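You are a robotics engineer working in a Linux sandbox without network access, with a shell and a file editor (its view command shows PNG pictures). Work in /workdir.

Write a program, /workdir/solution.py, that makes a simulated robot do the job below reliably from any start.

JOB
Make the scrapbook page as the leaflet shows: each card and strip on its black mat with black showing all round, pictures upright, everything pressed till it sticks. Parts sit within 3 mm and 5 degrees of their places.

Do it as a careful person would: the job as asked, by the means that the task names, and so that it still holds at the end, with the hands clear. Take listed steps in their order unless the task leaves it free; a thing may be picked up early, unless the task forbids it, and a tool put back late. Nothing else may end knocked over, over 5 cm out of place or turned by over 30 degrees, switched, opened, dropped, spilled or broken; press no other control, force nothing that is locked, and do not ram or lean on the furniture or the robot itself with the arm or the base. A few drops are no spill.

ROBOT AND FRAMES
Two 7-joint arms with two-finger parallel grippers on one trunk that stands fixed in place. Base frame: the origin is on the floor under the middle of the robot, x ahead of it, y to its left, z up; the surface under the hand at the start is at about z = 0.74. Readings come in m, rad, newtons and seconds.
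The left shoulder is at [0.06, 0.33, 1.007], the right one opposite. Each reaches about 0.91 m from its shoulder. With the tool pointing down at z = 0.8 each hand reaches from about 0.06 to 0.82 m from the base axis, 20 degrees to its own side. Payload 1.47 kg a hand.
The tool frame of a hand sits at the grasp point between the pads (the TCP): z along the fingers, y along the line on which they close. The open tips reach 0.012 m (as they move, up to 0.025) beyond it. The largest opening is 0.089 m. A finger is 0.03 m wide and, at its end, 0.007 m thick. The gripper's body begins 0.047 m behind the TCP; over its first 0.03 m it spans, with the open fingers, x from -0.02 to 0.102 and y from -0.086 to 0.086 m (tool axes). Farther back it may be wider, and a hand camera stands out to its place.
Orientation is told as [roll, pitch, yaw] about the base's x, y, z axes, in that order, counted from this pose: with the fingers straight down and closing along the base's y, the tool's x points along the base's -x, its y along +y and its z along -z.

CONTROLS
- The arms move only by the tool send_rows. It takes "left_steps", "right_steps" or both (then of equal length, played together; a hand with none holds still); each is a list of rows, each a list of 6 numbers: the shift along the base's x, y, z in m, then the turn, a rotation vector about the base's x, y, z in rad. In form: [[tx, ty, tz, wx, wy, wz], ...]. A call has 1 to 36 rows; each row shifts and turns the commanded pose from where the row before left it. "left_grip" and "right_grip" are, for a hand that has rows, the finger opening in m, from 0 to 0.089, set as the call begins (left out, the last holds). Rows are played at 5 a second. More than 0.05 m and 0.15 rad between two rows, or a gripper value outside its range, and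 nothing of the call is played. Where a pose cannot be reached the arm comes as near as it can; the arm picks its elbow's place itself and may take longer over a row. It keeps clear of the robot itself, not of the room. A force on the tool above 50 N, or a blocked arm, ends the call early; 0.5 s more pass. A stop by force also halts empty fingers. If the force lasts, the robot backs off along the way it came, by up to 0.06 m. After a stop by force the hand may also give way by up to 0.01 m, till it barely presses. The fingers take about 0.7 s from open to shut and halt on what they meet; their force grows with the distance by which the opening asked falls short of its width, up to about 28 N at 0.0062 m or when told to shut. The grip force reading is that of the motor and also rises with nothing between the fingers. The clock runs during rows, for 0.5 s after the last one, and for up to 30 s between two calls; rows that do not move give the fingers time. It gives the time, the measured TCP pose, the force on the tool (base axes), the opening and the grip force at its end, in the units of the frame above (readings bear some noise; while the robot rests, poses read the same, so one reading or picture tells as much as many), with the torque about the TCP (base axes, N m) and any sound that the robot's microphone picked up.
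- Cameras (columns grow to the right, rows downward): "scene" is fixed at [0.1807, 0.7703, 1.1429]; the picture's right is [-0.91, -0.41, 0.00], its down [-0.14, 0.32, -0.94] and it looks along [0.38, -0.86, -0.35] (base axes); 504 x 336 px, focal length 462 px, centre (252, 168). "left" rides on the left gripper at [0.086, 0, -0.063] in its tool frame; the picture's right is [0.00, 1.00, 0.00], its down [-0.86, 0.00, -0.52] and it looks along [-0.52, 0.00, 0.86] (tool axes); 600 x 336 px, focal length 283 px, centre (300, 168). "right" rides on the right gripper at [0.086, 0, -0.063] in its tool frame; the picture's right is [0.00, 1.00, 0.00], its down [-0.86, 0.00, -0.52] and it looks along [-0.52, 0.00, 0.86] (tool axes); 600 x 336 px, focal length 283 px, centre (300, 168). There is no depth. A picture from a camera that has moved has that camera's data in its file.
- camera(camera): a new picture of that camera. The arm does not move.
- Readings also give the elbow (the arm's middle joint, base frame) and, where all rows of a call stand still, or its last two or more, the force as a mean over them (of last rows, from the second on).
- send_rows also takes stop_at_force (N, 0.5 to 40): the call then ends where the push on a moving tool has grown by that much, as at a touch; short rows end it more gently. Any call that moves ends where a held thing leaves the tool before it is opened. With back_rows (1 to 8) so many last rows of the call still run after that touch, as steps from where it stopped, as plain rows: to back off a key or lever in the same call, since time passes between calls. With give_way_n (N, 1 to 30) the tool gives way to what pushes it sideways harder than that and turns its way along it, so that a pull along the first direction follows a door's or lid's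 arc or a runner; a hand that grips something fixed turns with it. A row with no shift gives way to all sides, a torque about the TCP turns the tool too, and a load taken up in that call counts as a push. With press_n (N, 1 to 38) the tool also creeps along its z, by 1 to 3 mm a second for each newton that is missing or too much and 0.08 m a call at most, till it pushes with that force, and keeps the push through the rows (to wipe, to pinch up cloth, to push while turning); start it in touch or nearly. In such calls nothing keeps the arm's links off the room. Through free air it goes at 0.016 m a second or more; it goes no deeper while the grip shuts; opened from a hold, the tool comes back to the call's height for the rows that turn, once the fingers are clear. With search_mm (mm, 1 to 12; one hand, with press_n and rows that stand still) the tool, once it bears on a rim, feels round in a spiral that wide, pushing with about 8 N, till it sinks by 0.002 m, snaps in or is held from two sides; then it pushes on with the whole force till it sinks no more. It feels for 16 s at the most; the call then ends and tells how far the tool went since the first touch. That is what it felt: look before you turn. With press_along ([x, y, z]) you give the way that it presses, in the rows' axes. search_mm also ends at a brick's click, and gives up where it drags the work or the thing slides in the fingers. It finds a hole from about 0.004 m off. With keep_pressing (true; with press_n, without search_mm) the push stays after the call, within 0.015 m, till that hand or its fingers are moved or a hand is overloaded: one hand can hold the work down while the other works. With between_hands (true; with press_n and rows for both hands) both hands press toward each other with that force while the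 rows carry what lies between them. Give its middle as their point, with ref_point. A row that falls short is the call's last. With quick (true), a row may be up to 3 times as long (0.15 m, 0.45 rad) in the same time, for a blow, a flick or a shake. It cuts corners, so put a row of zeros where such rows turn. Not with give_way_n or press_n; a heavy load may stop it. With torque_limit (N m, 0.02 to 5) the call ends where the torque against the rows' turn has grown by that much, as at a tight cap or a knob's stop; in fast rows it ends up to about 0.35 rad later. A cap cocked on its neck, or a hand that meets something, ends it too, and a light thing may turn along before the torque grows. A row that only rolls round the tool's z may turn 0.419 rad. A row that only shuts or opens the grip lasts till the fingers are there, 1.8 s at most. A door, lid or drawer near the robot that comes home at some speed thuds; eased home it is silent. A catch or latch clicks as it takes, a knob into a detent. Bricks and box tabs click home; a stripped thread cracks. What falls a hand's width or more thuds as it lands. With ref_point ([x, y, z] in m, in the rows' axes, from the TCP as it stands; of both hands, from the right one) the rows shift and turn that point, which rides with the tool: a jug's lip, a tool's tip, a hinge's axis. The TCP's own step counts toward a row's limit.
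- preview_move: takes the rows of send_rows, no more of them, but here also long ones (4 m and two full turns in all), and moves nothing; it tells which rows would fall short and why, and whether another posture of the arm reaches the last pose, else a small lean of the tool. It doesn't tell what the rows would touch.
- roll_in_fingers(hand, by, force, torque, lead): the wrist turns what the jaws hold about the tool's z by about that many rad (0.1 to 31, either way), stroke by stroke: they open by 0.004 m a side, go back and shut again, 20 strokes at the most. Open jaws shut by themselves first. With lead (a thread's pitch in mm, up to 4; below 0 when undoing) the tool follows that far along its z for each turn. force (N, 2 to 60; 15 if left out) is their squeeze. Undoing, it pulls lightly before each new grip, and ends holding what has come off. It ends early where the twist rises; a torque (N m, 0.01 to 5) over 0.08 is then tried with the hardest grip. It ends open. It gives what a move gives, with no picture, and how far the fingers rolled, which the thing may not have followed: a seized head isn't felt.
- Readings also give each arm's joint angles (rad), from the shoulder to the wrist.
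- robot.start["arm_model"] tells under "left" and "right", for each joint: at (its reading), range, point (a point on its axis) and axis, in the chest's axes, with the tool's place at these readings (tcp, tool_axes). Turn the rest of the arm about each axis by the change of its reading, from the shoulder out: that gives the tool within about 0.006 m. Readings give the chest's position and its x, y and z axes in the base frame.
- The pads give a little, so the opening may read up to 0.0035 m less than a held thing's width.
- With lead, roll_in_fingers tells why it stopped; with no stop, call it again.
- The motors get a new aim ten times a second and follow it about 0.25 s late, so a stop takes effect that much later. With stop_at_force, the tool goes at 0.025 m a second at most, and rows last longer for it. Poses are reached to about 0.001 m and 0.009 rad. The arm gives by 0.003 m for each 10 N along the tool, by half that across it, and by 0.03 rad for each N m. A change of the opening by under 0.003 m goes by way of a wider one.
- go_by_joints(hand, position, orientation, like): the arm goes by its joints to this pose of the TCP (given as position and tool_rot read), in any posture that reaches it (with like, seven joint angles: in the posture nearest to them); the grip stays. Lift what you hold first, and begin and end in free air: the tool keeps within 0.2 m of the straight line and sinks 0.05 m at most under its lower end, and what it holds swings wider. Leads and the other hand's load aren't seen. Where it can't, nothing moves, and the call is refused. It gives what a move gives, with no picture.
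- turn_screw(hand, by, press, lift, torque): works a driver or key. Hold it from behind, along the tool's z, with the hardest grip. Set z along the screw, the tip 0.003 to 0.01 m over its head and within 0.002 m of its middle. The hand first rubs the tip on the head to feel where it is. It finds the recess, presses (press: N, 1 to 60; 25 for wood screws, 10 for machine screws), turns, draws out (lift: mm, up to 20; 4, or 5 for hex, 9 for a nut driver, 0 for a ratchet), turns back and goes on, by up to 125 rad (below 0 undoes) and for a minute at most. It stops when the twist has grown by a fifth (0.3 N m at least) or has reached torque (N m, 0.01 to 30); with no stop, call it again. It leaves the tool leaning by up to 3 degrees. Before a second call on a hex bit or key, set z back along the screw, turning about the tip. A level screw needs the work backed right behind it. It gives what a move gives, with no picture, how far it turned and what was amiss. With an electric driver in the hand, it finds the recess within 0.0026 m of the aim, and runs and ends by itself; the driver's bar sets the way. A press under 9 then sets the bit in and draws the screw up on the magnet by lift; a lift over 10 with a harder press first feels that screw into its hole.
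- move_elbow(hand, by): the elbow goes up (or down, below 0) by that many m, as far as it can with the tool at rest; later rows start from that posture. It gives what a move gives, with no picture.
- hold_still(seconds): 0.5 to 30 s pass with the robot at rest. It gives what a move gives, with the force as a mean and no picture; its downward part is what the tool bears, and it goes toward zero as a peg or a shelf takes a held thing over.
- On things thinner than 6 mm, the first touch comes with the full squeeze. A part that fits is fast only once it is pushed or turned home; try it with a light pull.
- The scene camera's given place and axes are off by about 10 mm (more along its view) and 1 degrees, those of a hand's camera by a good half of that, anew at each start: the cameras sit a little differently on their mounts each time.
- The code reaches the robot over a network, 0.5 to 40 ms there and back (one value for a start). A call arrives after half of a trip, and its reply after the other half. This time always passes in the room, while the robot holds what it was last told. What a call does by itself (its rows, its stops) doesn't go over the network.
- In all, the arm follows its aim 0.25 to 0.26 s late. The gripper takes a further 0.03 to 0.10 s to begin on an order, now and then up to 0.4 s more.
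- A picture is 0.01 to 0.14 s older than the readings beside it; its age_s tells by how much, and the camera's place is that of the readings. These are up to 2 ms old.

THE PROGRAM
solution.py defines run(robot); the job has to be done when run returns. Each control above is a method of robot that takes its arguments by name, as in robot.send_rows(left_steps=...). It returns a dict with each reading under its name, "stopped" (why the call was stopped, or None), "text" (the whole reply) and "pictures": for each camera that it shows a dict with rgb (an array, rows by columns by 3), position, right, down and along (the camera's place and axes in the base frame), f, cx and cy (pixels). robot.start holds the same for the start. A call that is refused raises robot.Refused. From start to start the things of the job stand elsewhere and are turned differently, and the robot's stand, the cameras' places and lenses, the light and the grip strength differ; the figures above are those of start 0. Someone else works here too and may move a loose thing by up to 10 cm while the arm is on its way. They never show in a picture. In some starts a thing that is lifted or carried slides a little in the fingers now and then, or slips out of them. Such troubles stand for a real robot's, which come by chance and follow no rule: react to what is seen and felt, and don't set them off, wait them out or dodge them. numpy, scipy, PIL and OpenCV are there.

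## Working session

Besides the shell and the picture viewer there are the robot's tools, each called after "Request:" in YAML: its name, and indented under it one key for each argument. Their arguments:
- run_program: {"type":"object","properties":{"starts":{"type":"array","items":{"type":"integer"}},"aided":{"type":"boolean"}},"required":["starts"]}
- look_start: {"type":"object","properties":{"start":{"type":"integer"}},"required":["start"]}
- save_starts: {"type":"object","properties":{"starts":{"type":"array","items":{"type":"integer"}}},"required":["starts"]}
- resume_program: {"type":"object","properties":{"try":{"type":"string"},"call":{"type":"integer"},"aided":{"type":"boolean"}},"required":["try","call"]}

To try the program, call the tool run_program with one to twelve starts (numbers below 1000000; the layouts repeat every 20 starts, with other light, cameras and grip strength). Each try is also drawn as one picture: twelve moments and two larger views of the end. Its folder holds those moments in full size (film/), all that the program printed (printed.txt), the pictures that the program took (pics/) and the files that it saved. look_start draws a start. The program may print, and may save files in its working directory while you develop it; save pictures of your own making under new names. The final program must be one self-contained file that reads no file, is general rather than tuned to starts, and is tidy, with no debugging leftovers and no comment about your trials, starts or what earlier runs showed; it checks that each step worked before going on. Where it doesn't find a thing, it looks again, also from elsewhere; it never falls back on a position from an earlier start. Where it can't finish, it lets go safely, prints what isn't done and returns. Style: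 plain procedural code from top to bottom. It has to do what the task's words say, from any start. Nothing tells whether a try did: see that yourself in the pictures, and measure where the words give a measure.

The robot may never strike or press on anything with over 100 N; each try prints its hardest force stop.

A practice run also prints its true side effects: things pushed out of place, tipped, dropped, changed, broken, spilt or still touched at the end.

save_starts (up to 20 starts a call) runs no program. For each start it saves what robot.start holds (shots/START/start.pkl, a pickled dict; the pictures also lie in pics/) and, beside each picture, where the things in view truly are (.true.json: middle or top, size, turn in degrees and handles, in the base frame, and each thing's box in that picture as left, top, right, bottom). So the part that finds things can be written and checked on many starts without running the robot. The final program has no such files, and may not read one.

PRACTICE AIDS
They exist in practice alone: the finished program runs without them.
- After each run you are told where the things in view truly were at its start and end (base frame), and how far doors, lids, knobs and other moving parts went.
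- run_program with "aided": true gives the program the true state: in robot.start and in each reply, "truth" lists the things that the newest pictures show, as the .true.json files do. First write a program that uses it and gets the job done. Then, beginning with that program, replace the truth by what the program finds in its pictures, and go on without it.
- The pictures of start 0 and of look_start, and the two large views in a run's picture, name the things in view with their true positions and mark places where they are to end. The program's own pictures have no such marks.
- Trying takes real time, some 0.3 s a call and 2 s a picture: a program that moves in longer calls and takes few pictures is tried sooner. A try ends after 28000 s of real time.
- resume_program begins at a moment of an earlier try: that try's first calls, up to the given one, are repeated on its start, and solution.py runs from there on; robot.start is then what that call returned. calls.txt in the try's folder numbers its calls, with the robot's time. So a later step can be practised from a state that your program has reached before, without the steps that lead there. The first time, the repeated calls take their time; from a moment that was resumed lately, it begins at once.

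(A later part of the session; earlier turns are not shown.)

```bash
cd /workdir; cat src/f_arms.py src/g_plan.py
```

```text
# ---------------------------------------------------------------- moving the arms (poses in the page's frame)

def tool(job, hand):
    reading = np.r_[job.reading[hand + '_position'], job.reading[hand + '_tool_rot']]
    return relative(job.hands[hand].page, reading)


def behind(tips, opening):
    """The TCP's pose that puts the middle between the finger tips at this pose."""
    return compose(tips, level(0, 0, tip_depth(opening)))


def stretch(job, hand, pose):
    """For a level arm reaching to a pose: its length, its bearing and the angle of its last joint."""
    x, y, _, _, _, yaw = compose(job.hands[hand].page, pose)
    ahead, aside = x - SHOULDER[0], SHOULDER[1] - SIDE[hand] * y
    bearing = np.arctan2(aside, ahead)
    return np.hypot(ahead, aside), bearing, wrap(SIDE[hand] * yaw + bearing - np.pi)


def reachable(job, hand, pose):
    """Whether the arm gets there with its gripper and camera clear of the leaflet behind the page."""
    length, _, wrist = stretch(job, hand, pose)
    body = to_world(pose, flat(box(0.122, 0.172) - [0.041, 0], 0.047))
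    return 0.15 < length < REACH and abs(wrist) < 2.95 and (body[:, 0] < 0.185 + 0.45 * body[:, 2]).all()


def send(job, hand, rows, opening=None, **options):
    """Play rows given in the base frame; tells why they stopped early, if they did."""
    options[hand + '_steps'] = np.array(rows, float).tolist()
    if opening is not None:
        options[hand + '_grip'] = float(np.clip(opening, 0, WIDEST))
    job.reading = job.robot.send_rows(**options)
    return job.reading['stopped']


def glide(job, hand, goal, step=0.04, opening=None, **options):
    """Go straight to a pose, turning the way that the wrist allows.  False if the move was stopped."""
    start = tool(job, hand)
    _, bearing, wrist = np.subtract(stretch(job, hand, goal), stretch(job, hand, start))
    start, goal = (compose(job.hands[hand].page, pose) for pose in (start, goal))
    change = np.r_[goal[:5] - start[:5], SIDE[hand] * (wrist - bearing)]
    count = int(max(np.linalg.norm(change[:3]) / step, np.linalg.norm(change[3:]) / 0.12)) + 1
    turns = Rotation.from_euler('xyz', start[3:] + np.outer(np.linspace(0, 1, count + 1), change[3:]))
    rows = np.c_[np.tile(change[:3] / count, (count, 1)), (turns[1:] * turns[:-1].inv()).as_rotvec()]
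    return not any(send(job, hand, rows[first:first + 36], opening, **options) for first in range(0, count, 36))


def settle(job, hand, goal, lever):
    """Correct the small lag of the arm, for a thing that reaches `lever` from the tool.  False at a touch."""
    for _ in range(6):
        error = relative(goal, tool(job, hand))
        if np.linalg.norm(error[:2]) + lever * abs(error[5]) < 0.0006 and abs(error[2]) < 0.0007:
            break
        if not glide(job, hand, goal, 0.002, stop_at_force=3):
            return False
    return True


def rise(job, hand, height):
    """Lift the tool straight up, gently at first, until the TCP is this high over the page."""
    missing = height - tool(job, hand)[2]
    if missing > 0.002:
        steps = np.diff(np.minimum(np.r_[0, 0.003, 0.008, np.arange(0.02, missing + 0.03, 0.03)], missing))
        send(job, hand, np.outer(steps, [0, 0, 1, 0, 0, 0]))


def joint_pose(model, joints):
    """The tool's place (from the chest) and axes at these joint angles."""
    place, axes = np.array(model['tcp']), np.array(model['tool_axes']).T
    for angle, at, axis, point in list(zip(joints, model['at'], model['axis'], model['point']))[::-1]:
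        turn = Rotation.from_rotvec(np.array(axis) * (angle - at)).as_matrix()
        place, axes = point + turn @ (place - point), turn @ axes
    return place, axes


def travel(job, hand, goal):
    """Go high over the work to a level pose, with the elbow upright."""
    rise(job, hand, 0.11)
    _, bearing, wrist = stretch(job, hand, goal)
    pose = compose(job.hands[hand].page, goal)

    def misses(angles):
        place, axes = joint_pose(job.robot.start['arm_model'][hand], np.insert(angles, 2, 0))
        turn = Rotation.from_matrix(axes @ (axes_of(pose) * [-1, 1, -1]).T).as_rotvec()
        return np.r_[place + job.reading['chest position'] - pose[:3], 0.2 * turn]
    posture = np.insert(least_squares(misses, [bearing, 0.3, 1.8, 0, 1, wrist]).x, 2, 0)
    try:
        job.reading = job.robot.go_by_joints(hand=hand, position=pose[:3].tolist(), orientation=pose[3:].tolist(),
                                             like=posture.tolist())
    except job.robot.Refused:
        pass
    if np.linalg.norm(tool(job, hand)[:3] - goal[:3]) > 0.005:
        glide(job, hand, goal)


def park(job, hand):
    if not job.hands[hand].parked:
        page = job.hands[hand].page
        travel(job, hand, relative(page, level(0.28, page[1] + SIDE[hand] * 0.41, 1.06, SIDE[hand] * QUARTER)))
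        job.hands[hand].parked = True


def come_over(job, hand, goal, opening):
    """Bring an empty hand to a high pose, after the other has made room."""
    park(job, 'left' if hand == 'right' else 'right')
    job.hands[hand].parked = False
    travel(job, hand, goal)
    send(job, hand, [STILL] * 3, opening)


def touch_down(job, hand, spot, slack):
    """Set the shut finger tips on a surface that is known within `slack`.  False if they meet nothing there."""
    goal = behind(spot, 0)
    if not glide(job, hand, goal + UP * slack, 0.005, stop_at_force=3):
        return False
    glide(job, hand, goal - UP * slack, 0.001, stop_at_force=2)
    return bool(job.reading['stopped'])

# ---------------------------------------------------------------- choosing a grip

def height_map(job, without):
    """The heights of the board, the page, its corner fences, the risers and the parts, in millimetre cells."""
    heights = np.full((2 * MAP_HALF,) * 2, -PAGE_OVER_TABLE, np.float32)
    tops = [flat(box(*BOARD_SIZE), -BOARD_UNDER_PAGE), flat(box(PAGE_SIZE, PAGE_SIZE))]
    tops += [flat(FENCE * corner, RISER_OVER_PAGE) for corner in box(2, 2)] + job.risers
    tops += [to_world(part.pose, flat(part.outline, part.thickness)) for part in job.parts
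             if part is not without and part.seen]
    for top in sorted(tops, key=lambda top: top[:, 2].max()):
        cv2.fillPoly(heights, [np.int32(top[:, 1::-1] * 1000 + MAP_HALF + 0.5)], float(top[:, 2].max()))
    return heights


def height_at(heights, points):
    cells = np.clip(np.int32(points[..., :2] * 1000 + MAP_HALF + 0.5), 0, len(heights) - 1)
    return heights[cells[..., 0], cells[..., 1]]


def finger_soles(tips, width):
    """Points of the two patches over which the finger tips open and shut on a part of this width."""
    aside = width / 2 + np.linspace(0.001, FINGER_GAP + 0.008, 6)
    return to_world(tips, flat(np.stack(np.meshgrid(np.linspace(-0.016, 0.016, 12), np.r_[aside, -aside]), -1)))


def headroom(heights, tips, width):
    """How high the finger tips are over what lies where they open and shut."""
    soles = finger_soles(tips, width)
    return (soles[..., 2] - height_at(heights, soles)).min()


def holds(part):
    """Ways to hold a part: the pose between the finger tips in its own frame, the width, and how awkward it is."""
    size = np.ptp(part.outline, axis=0)
    for turn in QUARTER + np.arange(0, 2 * np.pi - 0.01, {'tan': np.pi / 6, 'gold': np.pi / 5}.get(part.look, QUARTER)):
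        along, across = to_world(level(0, 0, 0, -turn), flat(part.outline))[:, :2].T
        width, middle = np.ptp(across), (across.max() + across.min()) / 2
        if width > WIDEST - 2 * FINGER_GAP + 1e-4:
            continue
        touching = along[np.abs(across - middle) > width / 2 - 0.0005]
        centre = (touching.max() + touching.min()) / 2
        # A long strip is held off its middle, so that the camera sees one end.
        shifts = {-0.035: 0, -0.06: 2, 0: 4, 0.04: 5} if size.max() > 0.1 else {0: 0, -0.016: 2, 0.016: 2, -0.026: 4, 0.026: 4}
        for shift, awkward in shifts.items():
            if shift == 0 or len(part.outline) == 4:
                yield compose(level(0, 0, 0, turn), level(centre + shift, middle, 0)), width, awkward + 100 * (width - size.min())


def plan_move(job, part, start, goal, heights):
    """The best way for one hand to take a part from one pose to another, or None."""
    best = None
    for number, (hold, width, awkward) in enumerate(holds(part)):
        for lean in (True, False) if np.abs(start[3:5]).max() > 0.04 else (False,):
            grip = grip_at(part, start, hold, width, lean, heights)
            release = compose(goal, relative(start, grip.tips))
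            drop = max(0, -headroom(heights, release, width))
            for hand in SIDE:
                poses = [behind(tips, width) for tips in (grip.tips, release)]
                if grip.bite < 0.001 or not all(reachable(job, hand, pose) for pose in poses):
                    continue
                lengths, _, wrists = np.transpose([stretch(job, hand, pose) for pose in poses])
                cost = (awkward + 1000 * (2 * drop + 2 * (FULL_BITE - grip.bite) + 4 * max(0, 0.0035 - grip.bite))
                        + 10 * lengths.max() + 0.3 * np.abs(wrists).max() + 0.5 * np.ptp(wrists)
                        + 4 * part.misses.count((number, lean)))
                if best is None or cost < best.cost:
                    best = SimpleNamespace(cost=cost, hand=hand, hold=hold, width=width, lean=lean, goal=goal,
                                           way=(number, lean), tips=grip.tips)
    return best


def grip_at(part, pose, hold, width, lean, heights):
    """Where the tips go for a hold, upright or leaning with the part, and how far below its top edge that is."""
    tips = compose(pose, hold)
    edges = to_world(tips, np.array([[0, side * width / 2, part.thickness] for side in (1, -1)]))
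    if not lean:
        tips[3:5] = 0
    tips = compose(tips, level(0, 0, ((edges - tips[:3]) @ axes_of(tips))[:, 2].min() - FULL_BITE))
    blocked = max(0, -headroom(heights, tips, width))
    return SimpleNamespace(tips=compose(tips, level(0, 0, blocked)), bite=FULL_BITE - blocked, grounded=blocked > 0)


def plan_carry(job, part, goal):
    """A plan straight to the goal or, failing a good one, to a bare spot of the page from which there is one."""
    heights = height_map(job, part)
    best = plan_move(job, part, part.pose, goal, heights)
    if best is not None and best.cost < 22:
        return best
    for u, v in RESTING_PLACES:
        for yaw in QUARTER * np.arange(4):
            rest = level(u, v, 0, yaw)
            if height_at(heights, to_world(rest, flat(part.outline * np.linspace(0, 1.1, 12)[:, None, None]))).max() > 0:
                continue
            first = plan_move(job, part, part.pose, rest, heights)
            second = first and plan_move(job, part, rest, goal, heights)
            if second:
                first.cost += second.cost - 8
                best = first if best is None or first.cost < best.cost else best
    return best
```

```bash
cd /workdir; cat src/h_job.py; cat dev.py
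```

```text
# ---------------------------------------------------------------- getting to know the scene

def photo(job, hand, picture=None):
    """A hand camera's picture, taken once the arm has come to rest, with the pose and opening of its fingers."""
    if picture is None:
        job.reading = job.robot.hold_still(seconds=0.6)
        picture = job.robot.camera(camera=hand)['pictures'][hand]
    return dict(picture, tool=np.r_[job.reading[hand + '_position'], job.reading[hand + '_tool_rot']],
                opening=job.reading[hand + '_width'])


def look(job, hand, track=False, masked=True):
    """A new view in the page's frame.  With `track` it first updates the page's pose; None if the page is not there."""
    arm = job.hands[hand]
    picture = photo(job, hand)
    view = make_view(picture, arm.mount)
    page = track_page(view, arm.page, arm.mosaic) if track else arm.page
    if page is None:
        return None
    arm.page = over(page, arm.page[2])
    if not masked:
        view.clear[:] = 1
    view.origin, view.axes = (view.origin - page[:3]) @ axes_of(page), axes_of(page).T @ view.axes
    return view


def find_page(job):
    """Find the page roughly: in the first pictures, or else from other places."""
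    views = [make_view(photo(job, hand, job.reading['pictures'][hand]), np.zeros(7)) for hand in SIDE]
    page = spot_page(views, TABLE_Z + PAGE_OVER_TABLE)
    for hand, u in (('left', -0.05), ('right', -0.05), ('left', 0.05), ('right', 0.05)):
        if page is None:
            come_over(job, hand, level(u, 0, 0.3, SIDE[hand] * QUARTER), WIDEST)
            views.append(make_view(photo(job, hand), np.zeros(7)))
            page = spot_page(views, TABLE_Z + PAGE_OVER_TABLE)
    for arm in job.hands.values():
        arm.page = arm.page if page is None else page
    return page is not None


def learn_page(job, hand):
    """Calibrate a hand's camera on the bare page, whose height the finger tips feel."""
    arm, side = job.hands[hand], SIDE[hand]
    for higher in (0, 0.02, 0.04):
        pictures = []
        for u, v, z, turns in ((0, -0.04, 0.18, 1), (0.03, 0, 0.16, 2), (-0.01, 0.05, 0.15, 3), (-0.03, 0.03, 0.10, 1)):
            come_over(job, hand, level(u, side * v, z + higher, side * turns * QUARTER), WIDEST)
            pictures.append(photo(job, hand))
        glide(job, hand, level(u, side * v, 0.06, side * QUARTER), opening=0)
        if not touch_down(job, hand, level(u, side * v, 0, side * QUARTER), 0.012):
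            continue
        arm.page = compose(arm.page, level(0, 0, tool(job, hand)[2] - tip_depth(0) + TOUCH_SINK))
        rise(job, hand, 0.06)
        arm.mount, arm.page, good = calibrate(pictures, arm.page)
        if good:
            arm.mosaic = learn_mosaic([make_view(picture, arm.mount) for picture in pictures], arm.page)
            return True
    return False


def refind_page(job, hand):
    """Find the page again from high over it, in case the board has been moved."""
    arm = job.hands[hand]
    rise(job, hand, 0.11)
    for v, z in ((0, 0.18), (0.06, 0.26), (-0.06, 0.26)):
        glide(job, hand, level(-0.02, v, z, SIDE[hand] * QUARTER))
        view = make_view(photo(job, hand), arm.mount)
        page = spot_page([view], arm.page[2])
        if page is not None:
            page = track_page(view, register_page(view, page, np.array([0.02, 0.02, 0.001, 1e-5, 1e-5, 0.05])), arm.mosaic)
        if page is not None:
            moves = {name: relative(arm.page, other.page) for name, other in job.hands.items()}
            for name, other in job.hands.items():
                other.page = over(compose(page, moves[name]), other.page[2])
            return True
    return False


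def vantage(job, spot, height, yaws):
    """A hand and a pose from which its camera has this spot in clear view, or None."""
    for back in (0, 0.05, 0.1):
        for yaw in yaws:
            for hand in sorted(SIDE, key=lambda hand: stretch(job, hand, level(*spot[:2], 0))[0]):
                pose = compose(level(spot[0] - back, spot[1], height, yaw), level(0.01, 0, 0))
                if reachable(job, hand, pose):
                    return hand, pose
    return None


def search(job, wanted):
    """Look for parts that are not accounted for: round the first one's last place, then all over the board."""
    spots = [wanted[0].pose[:2]] * 2 if wanted[0].pose is not None else []
    spots += [(0, v) for v in (0.28, -0.28, 0.28, -0.28, 0.1, -0.1, 0.45, -0.42)] + [(-0.17, v) for v in (0.25, 0, -0.25)]
    for number, spot in enumerate(spots):
        outward = QUARTER if spot[1] > 0 else -QUARTER
        repeats = sum(np.array_equal(spot, other) for other in spots[:number])
        choice = vantage(job, spot, 0.19, [outward, -outward, np.pi][repeats:])
        if all(part.seen for part in wanted) or choice is None:
            continue
        come_over(job, *choice, WIDEST)
        view = look(job, choice[0])
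        for part in wanted:
            if not part.seen:
                near = level(*spot, RISER_OVER_PAGE - 0.002, part.first_turn if part.pose is None else part.pose[5])
                taken = [other.pose for other in job.parts if other.seen and other.look == part.look]
                pose = locate(part, [view], near, 0.17, np.pi, (LYING, TILTED) if len(wanted) == 1 else (LYING,), taken=taken)
                if pose is not None:
                    part.pose, part.seen = pose, True
    return all(part.seen for part in wanted)


# ---------------------------------------------------------------- handling one part

def radius(part):
    return np.linalg.norm(part.outline, axis=1).max()


def backing(job, part):
    """The black mat or strip on which a part belongs, or None."""
    return next((other for other in job.parts if other.base < part.base and (other.place == part.place).all()), None)


def aim(job, part):
    """Where to lay a part: its place or, on a backing, halfway to where that really lies."""
    place, under = level(*part.place, part.base), backing(job, part)
    if under is not None:
        place[:2], place[5] = (place[:2] + under.pose[:2]) / 2, wrap(under.pose[5], np.pi) / 2
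    return place


def misplacement(job, part):
    """How far a part's worst corner lies from its place or from the middle of its backing."""
    if abs(part.pose[2] - part.base) > 0.003 or np.abs(part.pose[3:5]).max() > 0.04:
        return np.inf
    corners = flat(box(*np.maximum(np.ptp(part.outline, axis=0), 0.05)))
    places, under = [level(*part.place, part.base)], backing(job, part)
    if under is not None:
        places.append(level(*under.pose[:2], part.base, wrap(under.pose[5], np.pi)))
    return max(np.linalg.norm(to_world(over(part.pose, part.base), corners) - to_world(place, corners), axis=1).max()
               for place in places)


def holding(job, plan):
    return abs(job.reading[plan.hand + '_width'] - plan.width) < 0.004


def note_brushed(job, part, tips, width):
    """Mark the finished parts that the fingers may loosen in taking a stray part, to press them again later."""
    soles = finger_soles(tips, width).reshape(-1, 3)
    for other in job.parts:
        if other.done and (other.place != part.place).any():
            outline = np.float32(to_world(other.pose, flat(other.outline))[:, :2] * 1000)
            if max(cv2.pointPolygonTest(outline, (x, y), True) for x, y, _ in soles * 1000) > -4:
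                for layer in job.parts:
                    layer.brushed |= (layer.place == other.place).all()


def pick(job, part, plan):
    """Measure a part from two heights and take it.  Gives its pose in the tool's frame, or None."""
    hand, opening = plan.hand, plan.width + 2 * FINGER_GAP
    come_over(job, hand, over(plan.tips, 0.12), WIDEST)
    views = [look(job, hand)]
    heights = height_map(job, part)
    glide(job, hand, over(plan.tips, max(heights.max(), part.pose[2] + 0.015) + 0.04))
    views.append(look(job, hand))
    pose = locate(part, views, part.pose, 0.02, 0.2, (LYING, TILTED))
    if pose is None:
        part.seen = False
        return None
    moved, part.pose = np.abs(relative(part.pose, pose) / [0.008, 0.008, 0.005, 0.08, 0.08, 0.1]).max() > 1, pose
    if moved:
        return None
    grip = grip_at(part, pose, plan.hold, plan.width, plan.lean, heights)
    part.misses.append(plan.way)
    note_brushed(job, part, grip.tips, plan.width)
    ready = behind(compose(grip.tips, level(0, 0, grip.bite + 0.004)), opening)
    glide(job, hand, ready + UP * 0.005, opening=opening)
    settle(job, hand, ready, radius(part) / 3)
    goal = behind(grip.tips, plan.width)
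    glide(job, hand, compose(goal, level(0, 0, -0.003 * grip.grounded)), 0.001, stop_at_force=2)
    if relative(goal, tool(job, hand))[2] > 0.002:
        return None
    send(job, hand, [STILL] * 4, plan.width - SQUEEZE)
    held = relative(tool(job, hand), pose)
    held[1] = relative(plan.hold, np.zeros(6))[1]
    if holding(job, plan):
        rise(job, hand, carrying_height(part, held, heights))
    part.seen = False
    return held if holding(job, plan) else None


def carrying_height(part, held, heights):
    return heights.max() + 0.015 - min(to_world(held, flat(part.outline))[:, 2].min(), -tip_depth(0))


def lay(job, part, plan, held):
    """Carry a held part over its goal, measure it there against the page and let it down.  False if it was lost."""
    hand, heights = plan.hand, height_map(job, part)

    def release_pose():
        pose = compose(plan.goal, relative(held, np.zeros(6)))
        tips = compose(pose, level(0, 0, -tip_depth(plan.width)))
        return pose + UP * (0.001 + max(0, -headroom(heights, tips, plan.width)))
    for _ in range(3):
        above = release_pose()
        glide(job, hand, np.r_[above[:2], max(carrying_height(part, held, heights), above[2]), above[3:]])
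        if holding(job, plan):
            glide(job, hand, above + UP * 0.004, 0.005, stop_at_force=3)
        if not holding(job, plan):
            break
        view = look(job, hand, track=True, masked=part.look == 'black')
        if view is None:
            refind_page(job, hand)
            continue
        here = tool(job, hand)
        pose = locate(part, [view], compose(here, held), 0.015, 0.25, (HELD,), 0.4)
        held = held if pose is None else relative(here, pose)
        settle(job, hand, release_pose() + UP * 0.003, radius(part))
        glide(job, hand, release_pose(), 0.001, stop_at_force=2)
        settle(job, hand, release_pose(), radius(part))
        break
    part.pose = compose(tool(job, hand), held)
    arrived = holding(job, plan)
    if arrived:
        part.pose[2:5], part.misses = plan.goal[2:5], []
    return arrived


def let_go(job, hand):
    send(job, hand, [STILL] * 3, job.reading[hand + '_width'] + 2 * FINGER_GAP)
    rise(job, hand, 0.06)


def check(job, part, hand, stance):
    """Measure a part that should lie flat on the page."""
    part.seen = False
    for height in (0.085, 0.12):
        if not part.seen:
            glide(job, hand, over(stance, height), opening=WIDEST)
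            view = look(job, hand, track=True)
            pose = view and locate(part, [view], part.pose, 0.015, 0.2, (PLACED,))
            if pose is not None:
                part.pose, part.seen = pose, True


def stand_over(job, part):
    """Bring a hand over a part at its place.  Gives the hand, its pose for looking and the spots to press."""
    long = radius(part) > 0.1
    for hand in sorted(SIDE, key=lambda hand: job.hands[hand].parked):
        turns = sorted([QUARTER, -QUARTER], key=lambda turn: abs(wrap(turn - tool(job, hand)[5])))
        for turn in turns + ([] if long else [0, np.pi]):
            spots = [compose(over(part.pose, part.base), level(0, v, part.thickness, turn))
                     for v in ([0, 0.07, -0.07, 0] if long else [0])]
            stance = compose(spots[0], level(-0.035 * long, 0, 0))
            if all(reachable(job, hand, behind(spot, 0)) for spot in spots):
                if job.hands[hand].parked or abs(wrap(turn - tool(job, hand)[5])) > 0.5:
                    come_over(job, hand, over(stance, 0.11), WIDEST)
                return hand, stance, spots
    raise GiveUp(f'no hand reaches the {part.name}')


def press(job, part):
    """Press a part down with the shut fingers, a strip along its length, and measure it again."""
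    hand, stance, spots = stand_over(job, part)
    pressed = True
    for spot in spots:
        glide(job, hand, behind(spot, 0) + UP * 0.02, opening=0)
        send(job, hand, [STILL] * 3)
        pressed &= touch_down(job, hand, spot, 0.004) and abs(tool(job, hand)[2] - behind(spot, 0)[2]) < 0.0025
        if pressed:
            send(job, hand, [STILL] * 12, press_n=PRESS_FORCE, give_way_n=1)
            pressed = job.reading[hand + '_ft_force'][2] > 0.7 * PRESS_FORCE
            send(job, hand, [STILL] * 6, press_n=3, give_way_n=1)
        rise(job, hand, spot[2] + 0.045)
    check(job, part, hand, stance)
    return pressed


def take_handiest_mat(job, part):
    """The small mats are alike: give this place the one that is easiest to bring."""
    mats = [other for other in job.parts if other.name.endswith(' mat') and other.seen and not other.done]

    def cost(mat):
        plan = plan_move(job, mat, mat.pose, aim(job, part), height_map(job, mat))
        return np.inf if plan is None else plan.cost
    if any(mat is part for mat in mats):
        best = min(mats, key=cost)
        part.pose, best.pose = best.pose, part.pose


def mount_part(job, part, allowed):
    """Bring a part to its place and press it, however often it has to be found and laid again."""
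    part.done = False
    for attempt in range(16):
        if not part.seen and not search(job, [part]):
            raise GiveUp(f'the {part.name} is nowhere to be seen')
        limit = max(allowed, min(allowed + 0.0001 * attempt, 0.0024))
        if misplacement(job, part) < limit:
            if press(job, part) and part.seen and misplacement(job, part) < limit + 0.0004:
                part.pose, part.done, part.brushed = over(part.pose, part.base), True, False
                return
            continue
        plan = plan_carry(job, part, aim(job, part))
        if plan is None:
            raise GiveUp(f'no hand can take the {part.name} to its place')
        held = pick(job, part, plan)
        arrived = held is not None and lay(job, part, plan, held)
        let_go(job, plan.hand)
        if arrived:
            check(job, part, plan.hand, tool(job, plan.hand))
        if not part.seen:
            refind_page(job, plan.hand)
    raise GiveUp(f'the {part.name} will not stay in its place')


# ---------------------------------------------------------------- the job

def make_page(job):
    if not find_page(job) or not all(learn_page(job, hand) for hand in SIDE):
        raise GiveUp('the page cannot be made out')
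    search(job, job.parts)
    job.risers = [to_world(over(part.pose, RISER_OVER_PAGE), flat(box(*np.ptp(part.outline, axis=0) * [0.45, 0.7])))
                  for part in job.parts if part.seen]
    for part in job.parts:
        take_handiest_mat(job, part)
        mount_part(job, part, 0.0018)
    # Look the page over.  Pressing a card or band again also presses the black part under it.
    for part in job.parts:
        if part.look != 'black':
            check(job, part, *stand_over(job, part)[:2])
            if part.brushed or not part.seen or misplacement(job, part) > 0.0032:
                mount_part(job, part, 0.0026)


def clear_hands(job):
    """Set down whatever is still held, and take both hands away from the page."""
    for hand in sorted(SIDE, key=lambda hand: job.hands[hand].parked):
        if job.reading[hand + '_width'] > 0.01 and job.reading[hand + '_finger_force'] > 5:
            glide(job, hand, over(tool(job, hand), 0), 0.003, stop_at_force=3)
            let_go(job, hand)
        park(job, hand)


def run(robot):
    hands = {hand: SimpleNamespace(page=level(0.48, 0, TABLE_Z + PAGE_OVER_TABLE), mount=np.zeros(7), mosaic=None,
                                   parked=False) for hand in SIDE}
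    job = SimpleNamespace(robot=robot, reading=robot.start, hands=hands, parts=kit(), risers=[])
    try:
        make_page(job)
    except (GiveUp, robot.Refused) as trouble:
        print('Stopped:', trouble)
    clear_hands(job)
    missing = [part.name for part in job.parts if not part.done]
    print('Not done: ' + ', '.join(missing) if missing else 'The page is finished.')

# ---- development hooks
import sys as _sys, pickle as _pickle, traceback as _tb, time as _time
_G = globals(); _LOG = []; _J = [None]; _TR = [None]
np.set_printoptions(precision=1, suppress=True, linewidth=200)
def _mm(p): return np.r_[p[:3] * 1000, np.degrees(p[3:])]
def _say(*a): print('%4.0f' % _J[0].reading['t'], *a)
def _wrap(name, after, before=None):
    f = _G[name]
    def g(*a, **k):
        if before: before(*a, **k)
        r = f(*a, **k); after(r, *a, **k); return r
    _G[name] = g
def _truth(part, near):
    if not _TR[0]: return None
    pg = [t for t in _TR[0] if 'album' in t['name']]
    key = 'small black mat' if part.name.endswith(' mat') else part.name.split()[0]
    c = [t for t in _TR[0] if key in t['name']]
    if not pg or not c: return None
    P = level(*pg[0]['centre'][:2], .748, np.radians(pg[0]['yaw']) + QUARTER)
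    ps = [(relative(P, level(*t['centre'][:2], t['centre'][2] - part.thickness / 2, np.radians(t['yaw']) + QUARTER)), t['tilt']) for t in c]
    p, tilt = min(ps, key=lambda p: np.linalg.norm(p[0][:2] - near[:2]))
    if part.name == 'star': p[:3] = to_world(p, np.array([-.0019, 0, 0]))
    return '%s%s' % (_mm(p)[[0, 1, 2, 5]], ' tilt %s' % tilt if tilt else '')
def photo(job, hand, picture=None):
    _J[0] = job; new = picture is None
    if new:
        job.reading = job.robot.hold_still(seconds=0.6); r = job.robot.camera(camera=hand); picture = r['pictures'][hand]; _TR[0] = r.get('truth')
    p = dict(picture, tool=np.r_[job.reading[hand + '_position'], job.reading[hand + '_tool_rot']], opening=job.reading[hand + '_width'])
    if new:
        arm = job.hands[hand]
        _LOG.append((_sys._getframe(1).f_code.co_name if _sys._getframe(1).f_code.co_name != 'look' else _sys._getframe(3).f_code.co_name, hand,
                     {k: v for k, v in p.items() if k != 'rgb'}, arm.mount, arm.page, _TR[0], job.reading['t']))
        _pickle.dump(_LOG, open('log2.pkl', 'wb'))
    return p
def _sent(r, job, hand, rows, opening=None, **k):
    if r and 'as was asked' not in r: _say('   STOP', r[:60], _mm(tool(job, hand)))
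    if 'sound' in job.reading['text']: _say('   SOUND', [l for l in job.reading['text'].split('\n') if 'sound' in l])
    if k.get('press_n', 0) > 3: _say('   pressing', job.reading[hand + '_ft_force'])
_wrap('send', _sent)
_wrap('look', lambda r, job, hand, track=False, **k: r is None and _say('   PAGE NOT TRACKED #%d' % (len(_LOG) - 1)))
_wrap('locate', lambda r, part, views, near, *a, **k: _say('  #%d' % (len(_LOG) - 1), _LOG[-1][0], part.name, None if r is None else _mm(r), '|', _truth(part, near if r is None else r) or '') if r is not None or _LOG[-1][0] != 'search' else None)
_wrap('plan_carry', lambda r, job, part, goal: _say(' plan', part.name, r and (r.hand, r.way, round(r.cost, 1), 'tips', _mm(r.tips), 'RELAY %s' % _mm(r.goal) if r.goal is not goal else '')))
_wrap('pick', lambda r, job, part, plan: _say(' picked' if r is not None else ' PICK FAILED', job.reading[plan.hand + '_width'], job.reading[plan.hand + '_finger_force'], None if r is None else _mm(r)))
_wrap('lay', lambda r, job, part, plan, held: _say(' laid' if r else ' LOST', _mm(part.pose)[[0, 1, 5]], 'tip z %.1f' % ((tool(job, plan.hand)[2] - tip_depth(plan.width)) * 1e3), job.reading[plan.hand + '_ft_force']))
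_wrap('check', lambda r, job, part, *a: _say(' check', part.name, part.seen, 'off %.1f' % (misplacement(job, part) * 1e3)))
_wrap('learn_page', lambda r, job, hand: _say('learn', hand, r, job.hands[hand].mount * 1e3, _mm(job.hands[hand].page)))
_wrap('refind_page', lambda r, job, hand: _say(' refind', r, _mm(job.hands[hand].page)))
_wrap('mount_part', lambda r, job, part, allowed: _say('== done', part.name, _mm(relative(level(*part.place, part.base), part.pose)) if part.pose is not None else ''))
def _settled(r, job, hand, goal, lever):
    _say('   settle', r, job.robot_calls if hasattr(job, 'robot_calls') else '', _mm(relative(goal, tool(job, hand)))[[0, 1, 2, 5]])
_wrap('settle', _settled)
_wrap('touch_down', lambda r, job, hand, spot, slack: _say('   touch', r, '%.1f' % ((tool(job, hand)[2] - behind(spot, 0)[2]) * 1e3)))
_wrap('travel', lambda r, job, hand, goal: np.linalg.norm(tool(job, hand)[:3] - goal[:3]) > .004 and _say('   TRAVEL SHORT', _mm(goal), _mm(tool(job, hand))))
_run = run
def run(robot):
    out = _sys.stdout; _sys.stdout = open('out.txt', 'w', buffering=1)
    try: _run(robot)
    except Exception: _tb.print_exc(file=_sys.stdout); _tb.print_exc(file=out)
    _sys.stdout = out; print(open('out.txt').read().strip().split('\n')[-1])
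```

```bash
cd /workdir; cat src/c_geometry.py src/d_page.py src/e_parts.py
```

```text
# ---------------------------------------------------------------- geometry

def wrap(angle, period=2 * np.pi):
    return (angle + period / 2) % period - period / 2


def axes_of(pose):
    return Rotation.from_euler('xyz', pose[3:]).as_matrix()


def to_world(pose, points):
    return points @ axes_of(pose).T + pose[:3]


def compose(outer, inner):
    """The pose in the base frame of what has the pose `inner` in the frame `outer`."""
    return np.r_[to_world(outer, inner[:3]), Rotation.from_matrix(axes_of(outer) @ axes_of(inner)).as_euler('xyz')]


def relative(outer, pose):
    """The same pose, told in the frame `outer`."""
    back = axes_of(outer).T
    return np.r_[back @ (pose[:3] - outer[:3]), Rotation.from_matrix(back @ axes_of(pose)).as_euler('xyz')]


def level(x, y, z, yaw=0.0):
    return np.array([x, y, z, 0, 0, yaw], float)


def over(pose, height):
    """The level pose at this height above or below a pose."""
    return level(pose[0], pose[1], height, pose[5])


def flat(points, z=0.0):
    """Points of a plane, given their height."""
    return np.concatenate([points, np.broadcast_to(z, points.shape[:-1])[..., None]], -1)


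def pieces(outline, length):
    """Cut an anticlockwise outline into pieces: their middles, half vectors along them and outward normals."""
    middles, halves = [], []
    for a, b in zip(outline, np.roll(outline, -1, 0)):
        count = max(1, round(np.linalg.norm(b - a) / length))
        middles += [a + (b - a) * (k + 0.5) / count for k in range(count)]
        halves += [(b - a) / count / 2] * count
    halves = np.array(halves)
    normals = halves[:, ::-1] * [1, -1] / np.linalg.norm(halves, axis=1, keepdims=True)
    return flat(np.array(middles)), flat(halves), flat(normals)


def grid(half_u, half_v, step):
    """Points of a level patch, laid out as a picture whose rows run along u and whose columns run along v."""
    u, v = (step * np.arange(-round(half / step), round(half / step) + 1) for half in (half_u, half_v))
    return flat(np.stack(np.meshgrid(u, v, indexing='ij'), -1))


# ---------------------------------------------------------------- cameras

def tip_depth(opening):
    """How far the finger tips reach beyond the TCP; they swing on links."""
    return np.sqrt(0.055 ** 2 - (opening / 2 - 0.009) ** 2) - 0.0296


def make_view(picture, mount):
    """A picture with its camera, corrected by the mount's error (shift, turn, lens), and the fingers masked out."""
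    axes = Rotation.from_matrix(np.stack([picture['right'], picture['down'], picture['along']], 1)).as_matrix()
    view = SimpleNamespace(rgb=picture['rgb'], origin=picture['position'] + axes @ mount[:3],
                           axes=axes @ Rotation.from_rotvec(mount[3:6]).as_matrix(),
                           focus=picture['f'] * (1 + mount[6]), centre=np.array([picture['cx'], picture['cy']]) - 0.5,
                           clear=np.ones(picture['rgb'].shape[:2], np.float32), maps={})
    opening = picture['opening']
    for side in (1, -1):
        corners = np.array([[x, side * (opening / 2 + y), z - tip_depth(opening)]
                            for z, thickness in ((-0.0005, 0.009), (0.055, 0.033))
                            for x in (-0.0165, 0.0165) for y in (-0.0005, thickness)])
        pixels = project(view, to_world(picture['tool'], corners))
        cv2.fillConvexPoly(view.clear, cv2.convexHull(np.int32(pixels.round())), 0)
    return view


def project(view, points):
    seen = (points - view.origin) @ view.axes
    return view.centre + view.focus * seen[..., :2] / np.maximum(seen[..., 2:], 1e-3)


def sample(view, image, points):
    """The image's values at points of the room, and whether each point is in clear view."""
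    pixels = np.clip(project(view, points), -9, 9999).astype(np.float32).reshape(-1, points.shape[-2], 2)
    values = cv2.remap(image, pixels, None, cv2.INTER_LINEAR, borderMode=cv2.BORDER_REPLICATE)
    clear = cv2.remap(view.clear, pixels, None, cv2.INTER_LINEAR) > 0.99
    return values.reshape(points.shape[:-1] + image.shape[2:]), clear.reshape(points.shape[:-1])


def colour_map(view, look):
    """A map that is high on things of this look."""
    if look not in view.maps:
        red, green, blue = np.moveaxis(view.rgb.astype(np.float32), -1, 0)
        if look == 'page':
            view.maps[look] = 100 * np.log((green + 12) / (red + 12))
        elif look == 'black':
            soft = cv2.GaussianBlur(view.rgb.astype(np.float32), (0, 0), 0.7)
            view.maps[look] = -soft.max(-1) - 80 * np.ptp(soft, axis=-1) / (soft.max(-1) + 10)
        elif look in ('card', 'grey', 'line'):
            view.maps[look] = np.minimum(np.minimum(red, green), blue)
        elif look == 'red':
            view.maps[look] = np.maximum(red - 1.5 * np.maximum(green, blue), 0)
        else:
            view.maps[look] = np.minimum(red, 1.4 * green) - 0.6 * blue
    return view.maps[look]


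def peak_offset(before, at, after):
    return 0.5 * (before - after) / np.minimum(before - 2 * at + after, -1e-9)


def find_edges(view, look, pose, outline_pieces, reach, thickness=0.0):
    """Look across each piece of an outline for its edge (or line); a side face in view has two edges.

    Gives the marks found (model points, their pixels, the pixel directions in which they count, their normals)
    and the normals of all pieces in view.
    """
    middles, halves, normals = outline_pieces
    eye = relative(pose, level(*view.origin))[:3]
    facing = ((eye - middles) * normals).sum(1) > 0
    step = 0.5 * np.median(np.linalg.norm(middles - eye, axis=1)) / view.focus
    across = step * np.arange(-int(reach / step) - 4, int(reach / step) + 5)
    along = np.linspace(-0.8, 0.8, 7)
    points = middles[:, None, None] + along[:, None, None] * halves[:, None, None] + across[:, None] * normals[:, None, None]
    lower = facing * {'black': 1.0, 'red': 0.0, 'orange': 0.0}.get(look, 0.45)
    profiles, visible = 0, True
    for height, share in ((thickness, 1 - lower), (0, lower)):
        values, clear = sample(view, colour_map(view, look), to_world(pose, points + [0, 0, height]))
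        profiles = profiles + share[:, None] * np.percentile(values, 70 if look == 'black' else 30, axis=1)
        visible = visible & clear.all((1, 2))
    if look == 'line':
        strength = -15 * ndimage.gaussian_filter1d(profiles, 2.5, order=2)[:, 3:-3]
    else:
        strength = -4.5 * ndimage.gaussian_filter1d(profiles, 1.8, order=1)[:, 3:-3]
    inner = strength[:, 1:-1]
    peaks = (inner >= strength[:, :-2]) & (inner > strength[:, 2:]) & (inner > 6)
    rank = peaks * inner / (10 - profiles[:, 4:-4] if look == 'black' else 1)
    peaks &= rank >= (0.35 if look == 'black' else 1.0) * rank.max(1, keepdims=True)
    rows = np.flatnonzero(visible & peaks.any(1))
    first = peaks[rows].argmax(1) + 1
    offsets = across[first + 3] + step * peak_offset(*(strength[rows, first + k] for k in (-1, 0, 1)))
    models = middles[rows] + np.outer(lower[rows] < 1, [0, 0, thickness])
    found = models + offsets[:, None] * normals[rows]
    pixels = project(view, to_world(pose, found))
    tangents = project(view, to_world(pose, found + 0.1 * halves[rows])) - pixels
    directions = tangents[:, ::-1] * [1, -1] / np.linalg.norm(tangents, axis=1, keepdims=True)
    return np.c_[models, pixels, directions, normals[rows, :2]], normals[visible, :2]


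def misfit(view, pose, marks):
    """How many pixels each mark lies from where the pose puts it."""
    return ((project(view, to_world(pose, marks[:, :3])) - marks[:, 3:5]) * marks[:, 5:7]).sum(1)


def robust_fit(residuals, start, expected, spread, scale):
    """Fit numbers to marks, passing over marks more than `scale` pixels out; each is known beforehand to `spread`."""
    def costs(change):
        errors = residuals(expected + change * spread) / scale
        return np.r_[np.sign(errors) * np.sqrt(np.log1p(errors ** 2)), change]
    return expected + spread * least_squares(costs, (start - expected) / spread, xtol=1e-4, ftol=1e-4).x

# ---------------------------------------------------------------- seeing the page

MOSAIC_STEP = 0.0005
MOSAIC = grid(0.165, 0.165, MOSAIC_STEP)


def spot_page(views, z):
    """The page's rough pose: a teal square amid the pink board.  None if the views do not show it."""
    step = 0.006
    origin = level(0.5, 0, z)
    points = to_world(origin, grid(0.7, 0.85, step))
    evidence = 0
    for view in views:
        teal, clear = sample(view, cv2.blur(colour_map(view, 'page'), (5, 5)), points)
        evidence = evidence + clear[..., None] * np.dstack([teal > 10, teal < -40, np.abs(teal + 15) < 25]).astype(np.float32)
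    evidence = np.minimum(evidence, 1)
    patch = grid(0.35, 0.45, step)
    best, pose = 0.2 * (PAGE_SIZE / step) ** 2, None
    for yaw in np.radians(np.arange(-30, 31, 2)):
        uv = np.abs(to_world(level(0, 0, 0, -yaw), patch)[..., :2])
        page, board = (uv < PAGE_SIZE / 2).all(-1), (uv < np.array(BOARD_SIZE) / 2).all(-1)
        template = np.dstack([np.where(page, 1, -1), np.where(board & ~page, 1, -1), -0.3 * board]).astype(np.float32)
        scores = cv2.matchTemplate(evidence, template, cv2.TM_CCORR)
        if scores.max() > best:
            corner = np.unravel_index(scores.argmax(), scores.shape)
            best, pose = scores.max(), level(*points[corner[0] + len(patch) // 2, corner[1] + patch.shape[1] // 2], yaw)
    return pose


def page_marks(view, page, reach):
    """Marks on the page's border and, once the page is nearly in register, on its white guide boxes."""
    marks = [find_edges(view, 'page', page, pieces(box(PAGE_SIZE, PAGE_SIZE), 0.02), reach)[0]]
    if reach <= 0.005:
        for u, v, width, length in GUIDES:
            marks.append(find_edges(view, 'line', page, pieces(box(width, length) + [u, v], 0.02), reach)[0])
    return np.concatenate(marks)


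def register_page(view, page, spread):
    """Bring a rough page pose into register with one view."""
    rough = page
    for reach in (0.018, 0.01, 0.005, 0.003):
        marks = page_marks(view, page, reach)
        page = robust_fit(lambda pose: misfit(view, pose, marks), page, rough, spread, reach * 300)
    return page


def calibrate(pictures, page):
    """Find a hand camera's mounting error and the page's pose from several pictures; the page's height is known."""
    spread = np.array([0.01] * 3 + [0.015] * 3 + [0.002] + [0.03, 0.03, 1e-5, 1e-5, 1e-5, 0.05])
    expected = guess = np.r_[np.zeros(7), page]
    views = [make_view(picture, guess[:7]) for picture in pictures]
    rough = [spot_page([view], page[2]) for view in views]
    poses = [register_page(view, page if pose is None else pose, np.array([0.02] * 3 + [0.02] * 3))
             for view, pose in zip(views, rough)]
    for scale in (2.0, 0.5, 0.3):
        marks = [page_marks(view, pose, 0.003) for view, pose in zip(views, poses)]

        def residuals(numbers):
            return np.concatenate([misfit(make_view(picture, numbers[:7]), numbers[7:], found)
                                   for picture, found in zip(pictures, marks)])
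        guess = robust_fit(residuals, guess, expected, spread, scale)
        views, poses = [make_view(picture, guess[:7]) for picture in pictures], [guess[7:]] * len(pictures)
    good = (np.abs(residuals(guess)) < 1).sum() > 50 * len(pictures)
    return guess[:7], guess[7:], good


def dots_of(view, page):
    """The page's dot pattern as this view shows it, laid out on the mosaic; not a number where it is hidden."""
    logs, clear = sample(view, np.log(view.rgb.astype(np.float32) + 20), to_world(page, MOSAIC))
    dots = cv2.GaussianBlur(logs, (0, 0), 1.2) - cv2.GaussianBlur(logs, (0, 0), 8)
    dots[~clear | (np.abs(MOSAIC).max(-1) > PAGE_SIZE / 2 + 0.008)] = np.nan
    return dots


def learn_mosaic(views, page):
    """The bare page's dot pattern, put together from several views."""
    layers = np.array([dots_of(view, register_page(view, page, np.array([0.001] * 3 + [0.003] * 3))) for view in views])
    return np.nansum(layers, 0) / np.maximum((~np.isnan(layers)).sum(0), 1).astype(np.float32)


def track_page(view, page, mosaic):
    """The page's exact pose in a close view, from tiles of its dot pattern.  None if too few tiles agree."""
    dots = dots_of(view, page)
    hidden, dots = np.isnan(dots[..., 0]), np.nan_to_num(dots)
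    half, slack = 24, 11
    places = range(half + slack, len(mosaic) - half - slack, 20)
    marks = []
    for row in places:
        for column in places:
            tile = np.s_[row - half:row + half + 1, column - half:column + half + 1]
            if hidden[tile].any():
                continue
            window = mosaic[row - half - slack:row + half + slack + 1, column - half - slack:column + half + slack + 1]
            scores = cv2.matchTemplate(window, dots[tile], cv2.TM_CCOEFF_NORMED)
            a, b = np.unravel_index(scores.argmax(), scores.shape)
            if scores[a, b] > 0.75 and 0 < min(a, b) and max(a, b) < 2 * slack:
                shift = [a - slack + peak_offset(*scores[a - 1:a + 2, b]), b - slack + peak_offset(*scores[a, b - 1:b + 2]), 0]
                point, pixel = MOSAIC[row, column] + MOSAIC_STEP * np.array(shift), project(view, to_world(page, MOSAIC[row, column]))
                marks += [np.r_[point, pixel, 1, 0], np.r_[point, pixel, 0, 1]]
    if len(marks) < 20:
        return None
    marks = np.array(marks)
    for scale in (3.0, 0.5):
        page = robust_fit(lambda pose: misfit(view, pose, marks), page, page, np.array([0.003, 0.003, 0.001, 1e-5, 1e-5, 0.01]), scale)
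    border, visible = find_edges(view, 'page', page, pieces(box(PAGE_SIZE, PAGE_SIZE), 0.015), 0.003)
    if len(visible) >= 4 and (np.abs(misfit(view, page, border)) < 3).sum() < 0.3 * len(visible):
        return None
    return page if (np.abs(misfit(view, page, marks)) < 1).mean() > 0.6 else None

# ---------------------------------------------------------------- seeing the parts

def outline_pieces(part):
    return pieces(part.outline, 0.009 if len(part.outline) == 4 else 0.006)


def spot_part(part, view, near, radius, turn):
    """The likeliest level poses of a part within this radius and turn of a pose, by its outline; the best first."""
    size = np.linalg.norm(part.outline, axis=1).max()
    step = 0.0016 if size > 0.03 else 0.0008
    half = int(size / step) + 2
    points = grid(radius + half * step, radius + half * step, step) + near[:3]
    values, clear = sample(view, colour_map(view, part.look), points + [0, 0, part.thickness])
    slopes = np.dstack([ndimage.gaussian_filter(values, 1.1, order) for order in ((1, 0), (0, 1))])
    clear = ndimage.binary_erosion(clear, iterations=2)
    slopes *= (clear / (np.linalg.norm(slopes, axis=-1) + 7))[..., None]
    middles, _, normals = pieces(part.outline, step)
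    normals /= np.sqrt(np.abs(normals).sum(0) + 1e-9)
    best = np.full((len(points) - 2 * half,) * 2, -1.0)
    yaws = np.zeros_like(best)
    turn = min(turn, part.period / 2) if part.look != 'card' else min(turn, QUARTER)
    for yaw in near[5] + np.linspace(-turn, turn, 1 if part.look == 'tan' else 2 * int(turn * size / step / 1.5) + 3):
        spin = level(0, 0, 0, yaw)
        cells = tuple(np.int32((to_world(spin, middles)[:, :2] / step).round()).T + half)
        template = np.zeros((2 * half + 1, 2 * half + 1, 2), np.float32)
        template[cells] = -to_world(spin, normals)[:, :2]
        scores = cv2.matchTemplate(slopes, template, cv2.TM_CCORR) / np.linalg.norm(template, axis=-1).sum()
        yaws[scores > best] = yaw
        best = np.maximum(best, scores)
    peaks = np.argwhere((best == ndimage.maximum_filter(best, 9)) & (best > 0.2))
    peaks = peaks[np.argsort(-best[tuple(peaks.T)])][:6]
    return [level(*points[row + half, column + half], yaws[row, column]) for row, column in peaks]


def fit_part(part, views, pose, spread, reaches=(0.004, 0.002, 0.0012)):
    """Fit a part's outline to its edges, which blur may swell by part of a pixel.

    Gives the pose, and the share of the outline that bears it out, on the worse of its two axes.
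    """
    outline = outline_pieces(part)
    rough = numbers = np.r_[pose, 0]
    for reach in reaches:
        found = [find_edges(view, part.look, numbers[:6], outline, reach, part.thickness) for view in views]

        def residuals(numbers):
            return np.concatenate([misfit(view, numbers[:6], marks) + numbers[6] for view, (marks, _) in zip(views, found)])
        numbers = robust_fit(residuals, numbers, rough, np.r_[spread, 0.3 if len(part.outline) == 4 else 1], reach * 400)
    marks, visible = (np.concatenate(column) for column in zip(*found))
    borne_out = np.abs(marks[np.abs(residuals(numbers)) < 1.2, 7:]).sum(0)
    return numbers[:6], (borne_out / np.maximum(np.abs(visible).sum(0), 0.33 * len(views) * np.abs(outline[2][:, :2]).sum(0))).min()


def card_colours(view, pose):
    """Red and blue against green (as logarithms) at the probes of a card."""
    means = [sample(view, view.rgb.astype(np.float32), to_world(pose, grid(half_u, half_v, 0.001) + [u, v, 0.004]))[0].mean((0, 1))
             for u, v, half_u, half_v in CARD_PROBES]
    logs = np.log(np.array(means) + 10)
    return (logs[:, ::2] - logs[:, 1:2]).ravel()


def recognise(part, view, pose):
    """Check the face inside a fitted outline.  Gives the pose with the print's direction, or None for another thing."""
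    if part.look == 'card':
        poses = [pose, compose(pose, level(0, 0, 0, np.pi))]
        distance, name, which = min((np.linalg.norm(card_colours(view, poses[which]) - colours), name, which)
                                    for which in (0, 1) for name, colours in CARD_COLOURS.items())
        return poses[which] if name == part.name and distance < 0.55 else None
    if part.look == 'tan':
        angles = np.linspace(0, 2 * np.pi, 120, endpoint=False)
        points = flat(ring([1] * 120) * np.linspace(0.013, 0.0165, 6)[:, None, None], part.thickness)
        ink = -sample(view, np.log(view.rgb[..., 0].astype(np.float32) + 10), to_world(pose, points))[0].mean(0)
        turns = np.radians(np.arange(-45, 45, 0.25))
        arrows = sum(np.cos(order * (angles - turns[:, None] - np.pi / 4)) for order in (4, 8, 12)) @ ink / len(ink)
        return compose(pose, level(0, 0, 0, turns[arrows.argmax()])) if arrows.max() > 0.06 else None
    middles, _, normals = outline_pieces(part)
    points = middles - (0.001 if part.look == 'red' else 0.0025) * normals + [0, 0, part.thickness]
    colours, clear = sample(view, view.rgb.astype(np.float32), to_world(pose, points))
    if not clear.any():
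        return None
    red, green, blue = colour = np.median(colours[clear], 0)
    fits = {'black': np.percentile(colours[clear, 0] - colours[clear, 1], 80) < 12 and colour.max() < 60,
            'grey': colour.min() > max(50, 0.72 * colour.max()),
            'orange': red > 1.5 * blue, 'red': red > 1.4 * green, 'gold': red > blue}
    return pose if fits[part.look] else None


def locate(part, views, near, radius, turn, spreads, enough=0.7, taken=()):
    """A part's pose within this radius and turn of a pose, or None.  Each of `spreads` allows more than the last."""
    best = None
    roughs = [near] + spot_part(part, views[0], near, radius, turn)
    for spread in spreads:
        reaches = (0.008, 0.005, 0.003, 0.002, 0.0012) if spread[3] > 0.1 else (0.003, 0.002, 0.0012)
        for rough in roughs:
            pose, share = fit_part(part, views, rough, np.array(spread), reaches)
            if share <= enough or any(np.linalg.norm(pose[:2] - other[:2]) < 0.02 for other in taken):
                continue
            pose = recognise(part, views[-1], pose)
            if pose is not None:
                best = compose(pose, level(0, 0, 0, part.period * round((near[5] - pose[5]) / part.period)))
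                enough = share + 0.05
                if share > 0.85:
                    return best
    return best
```

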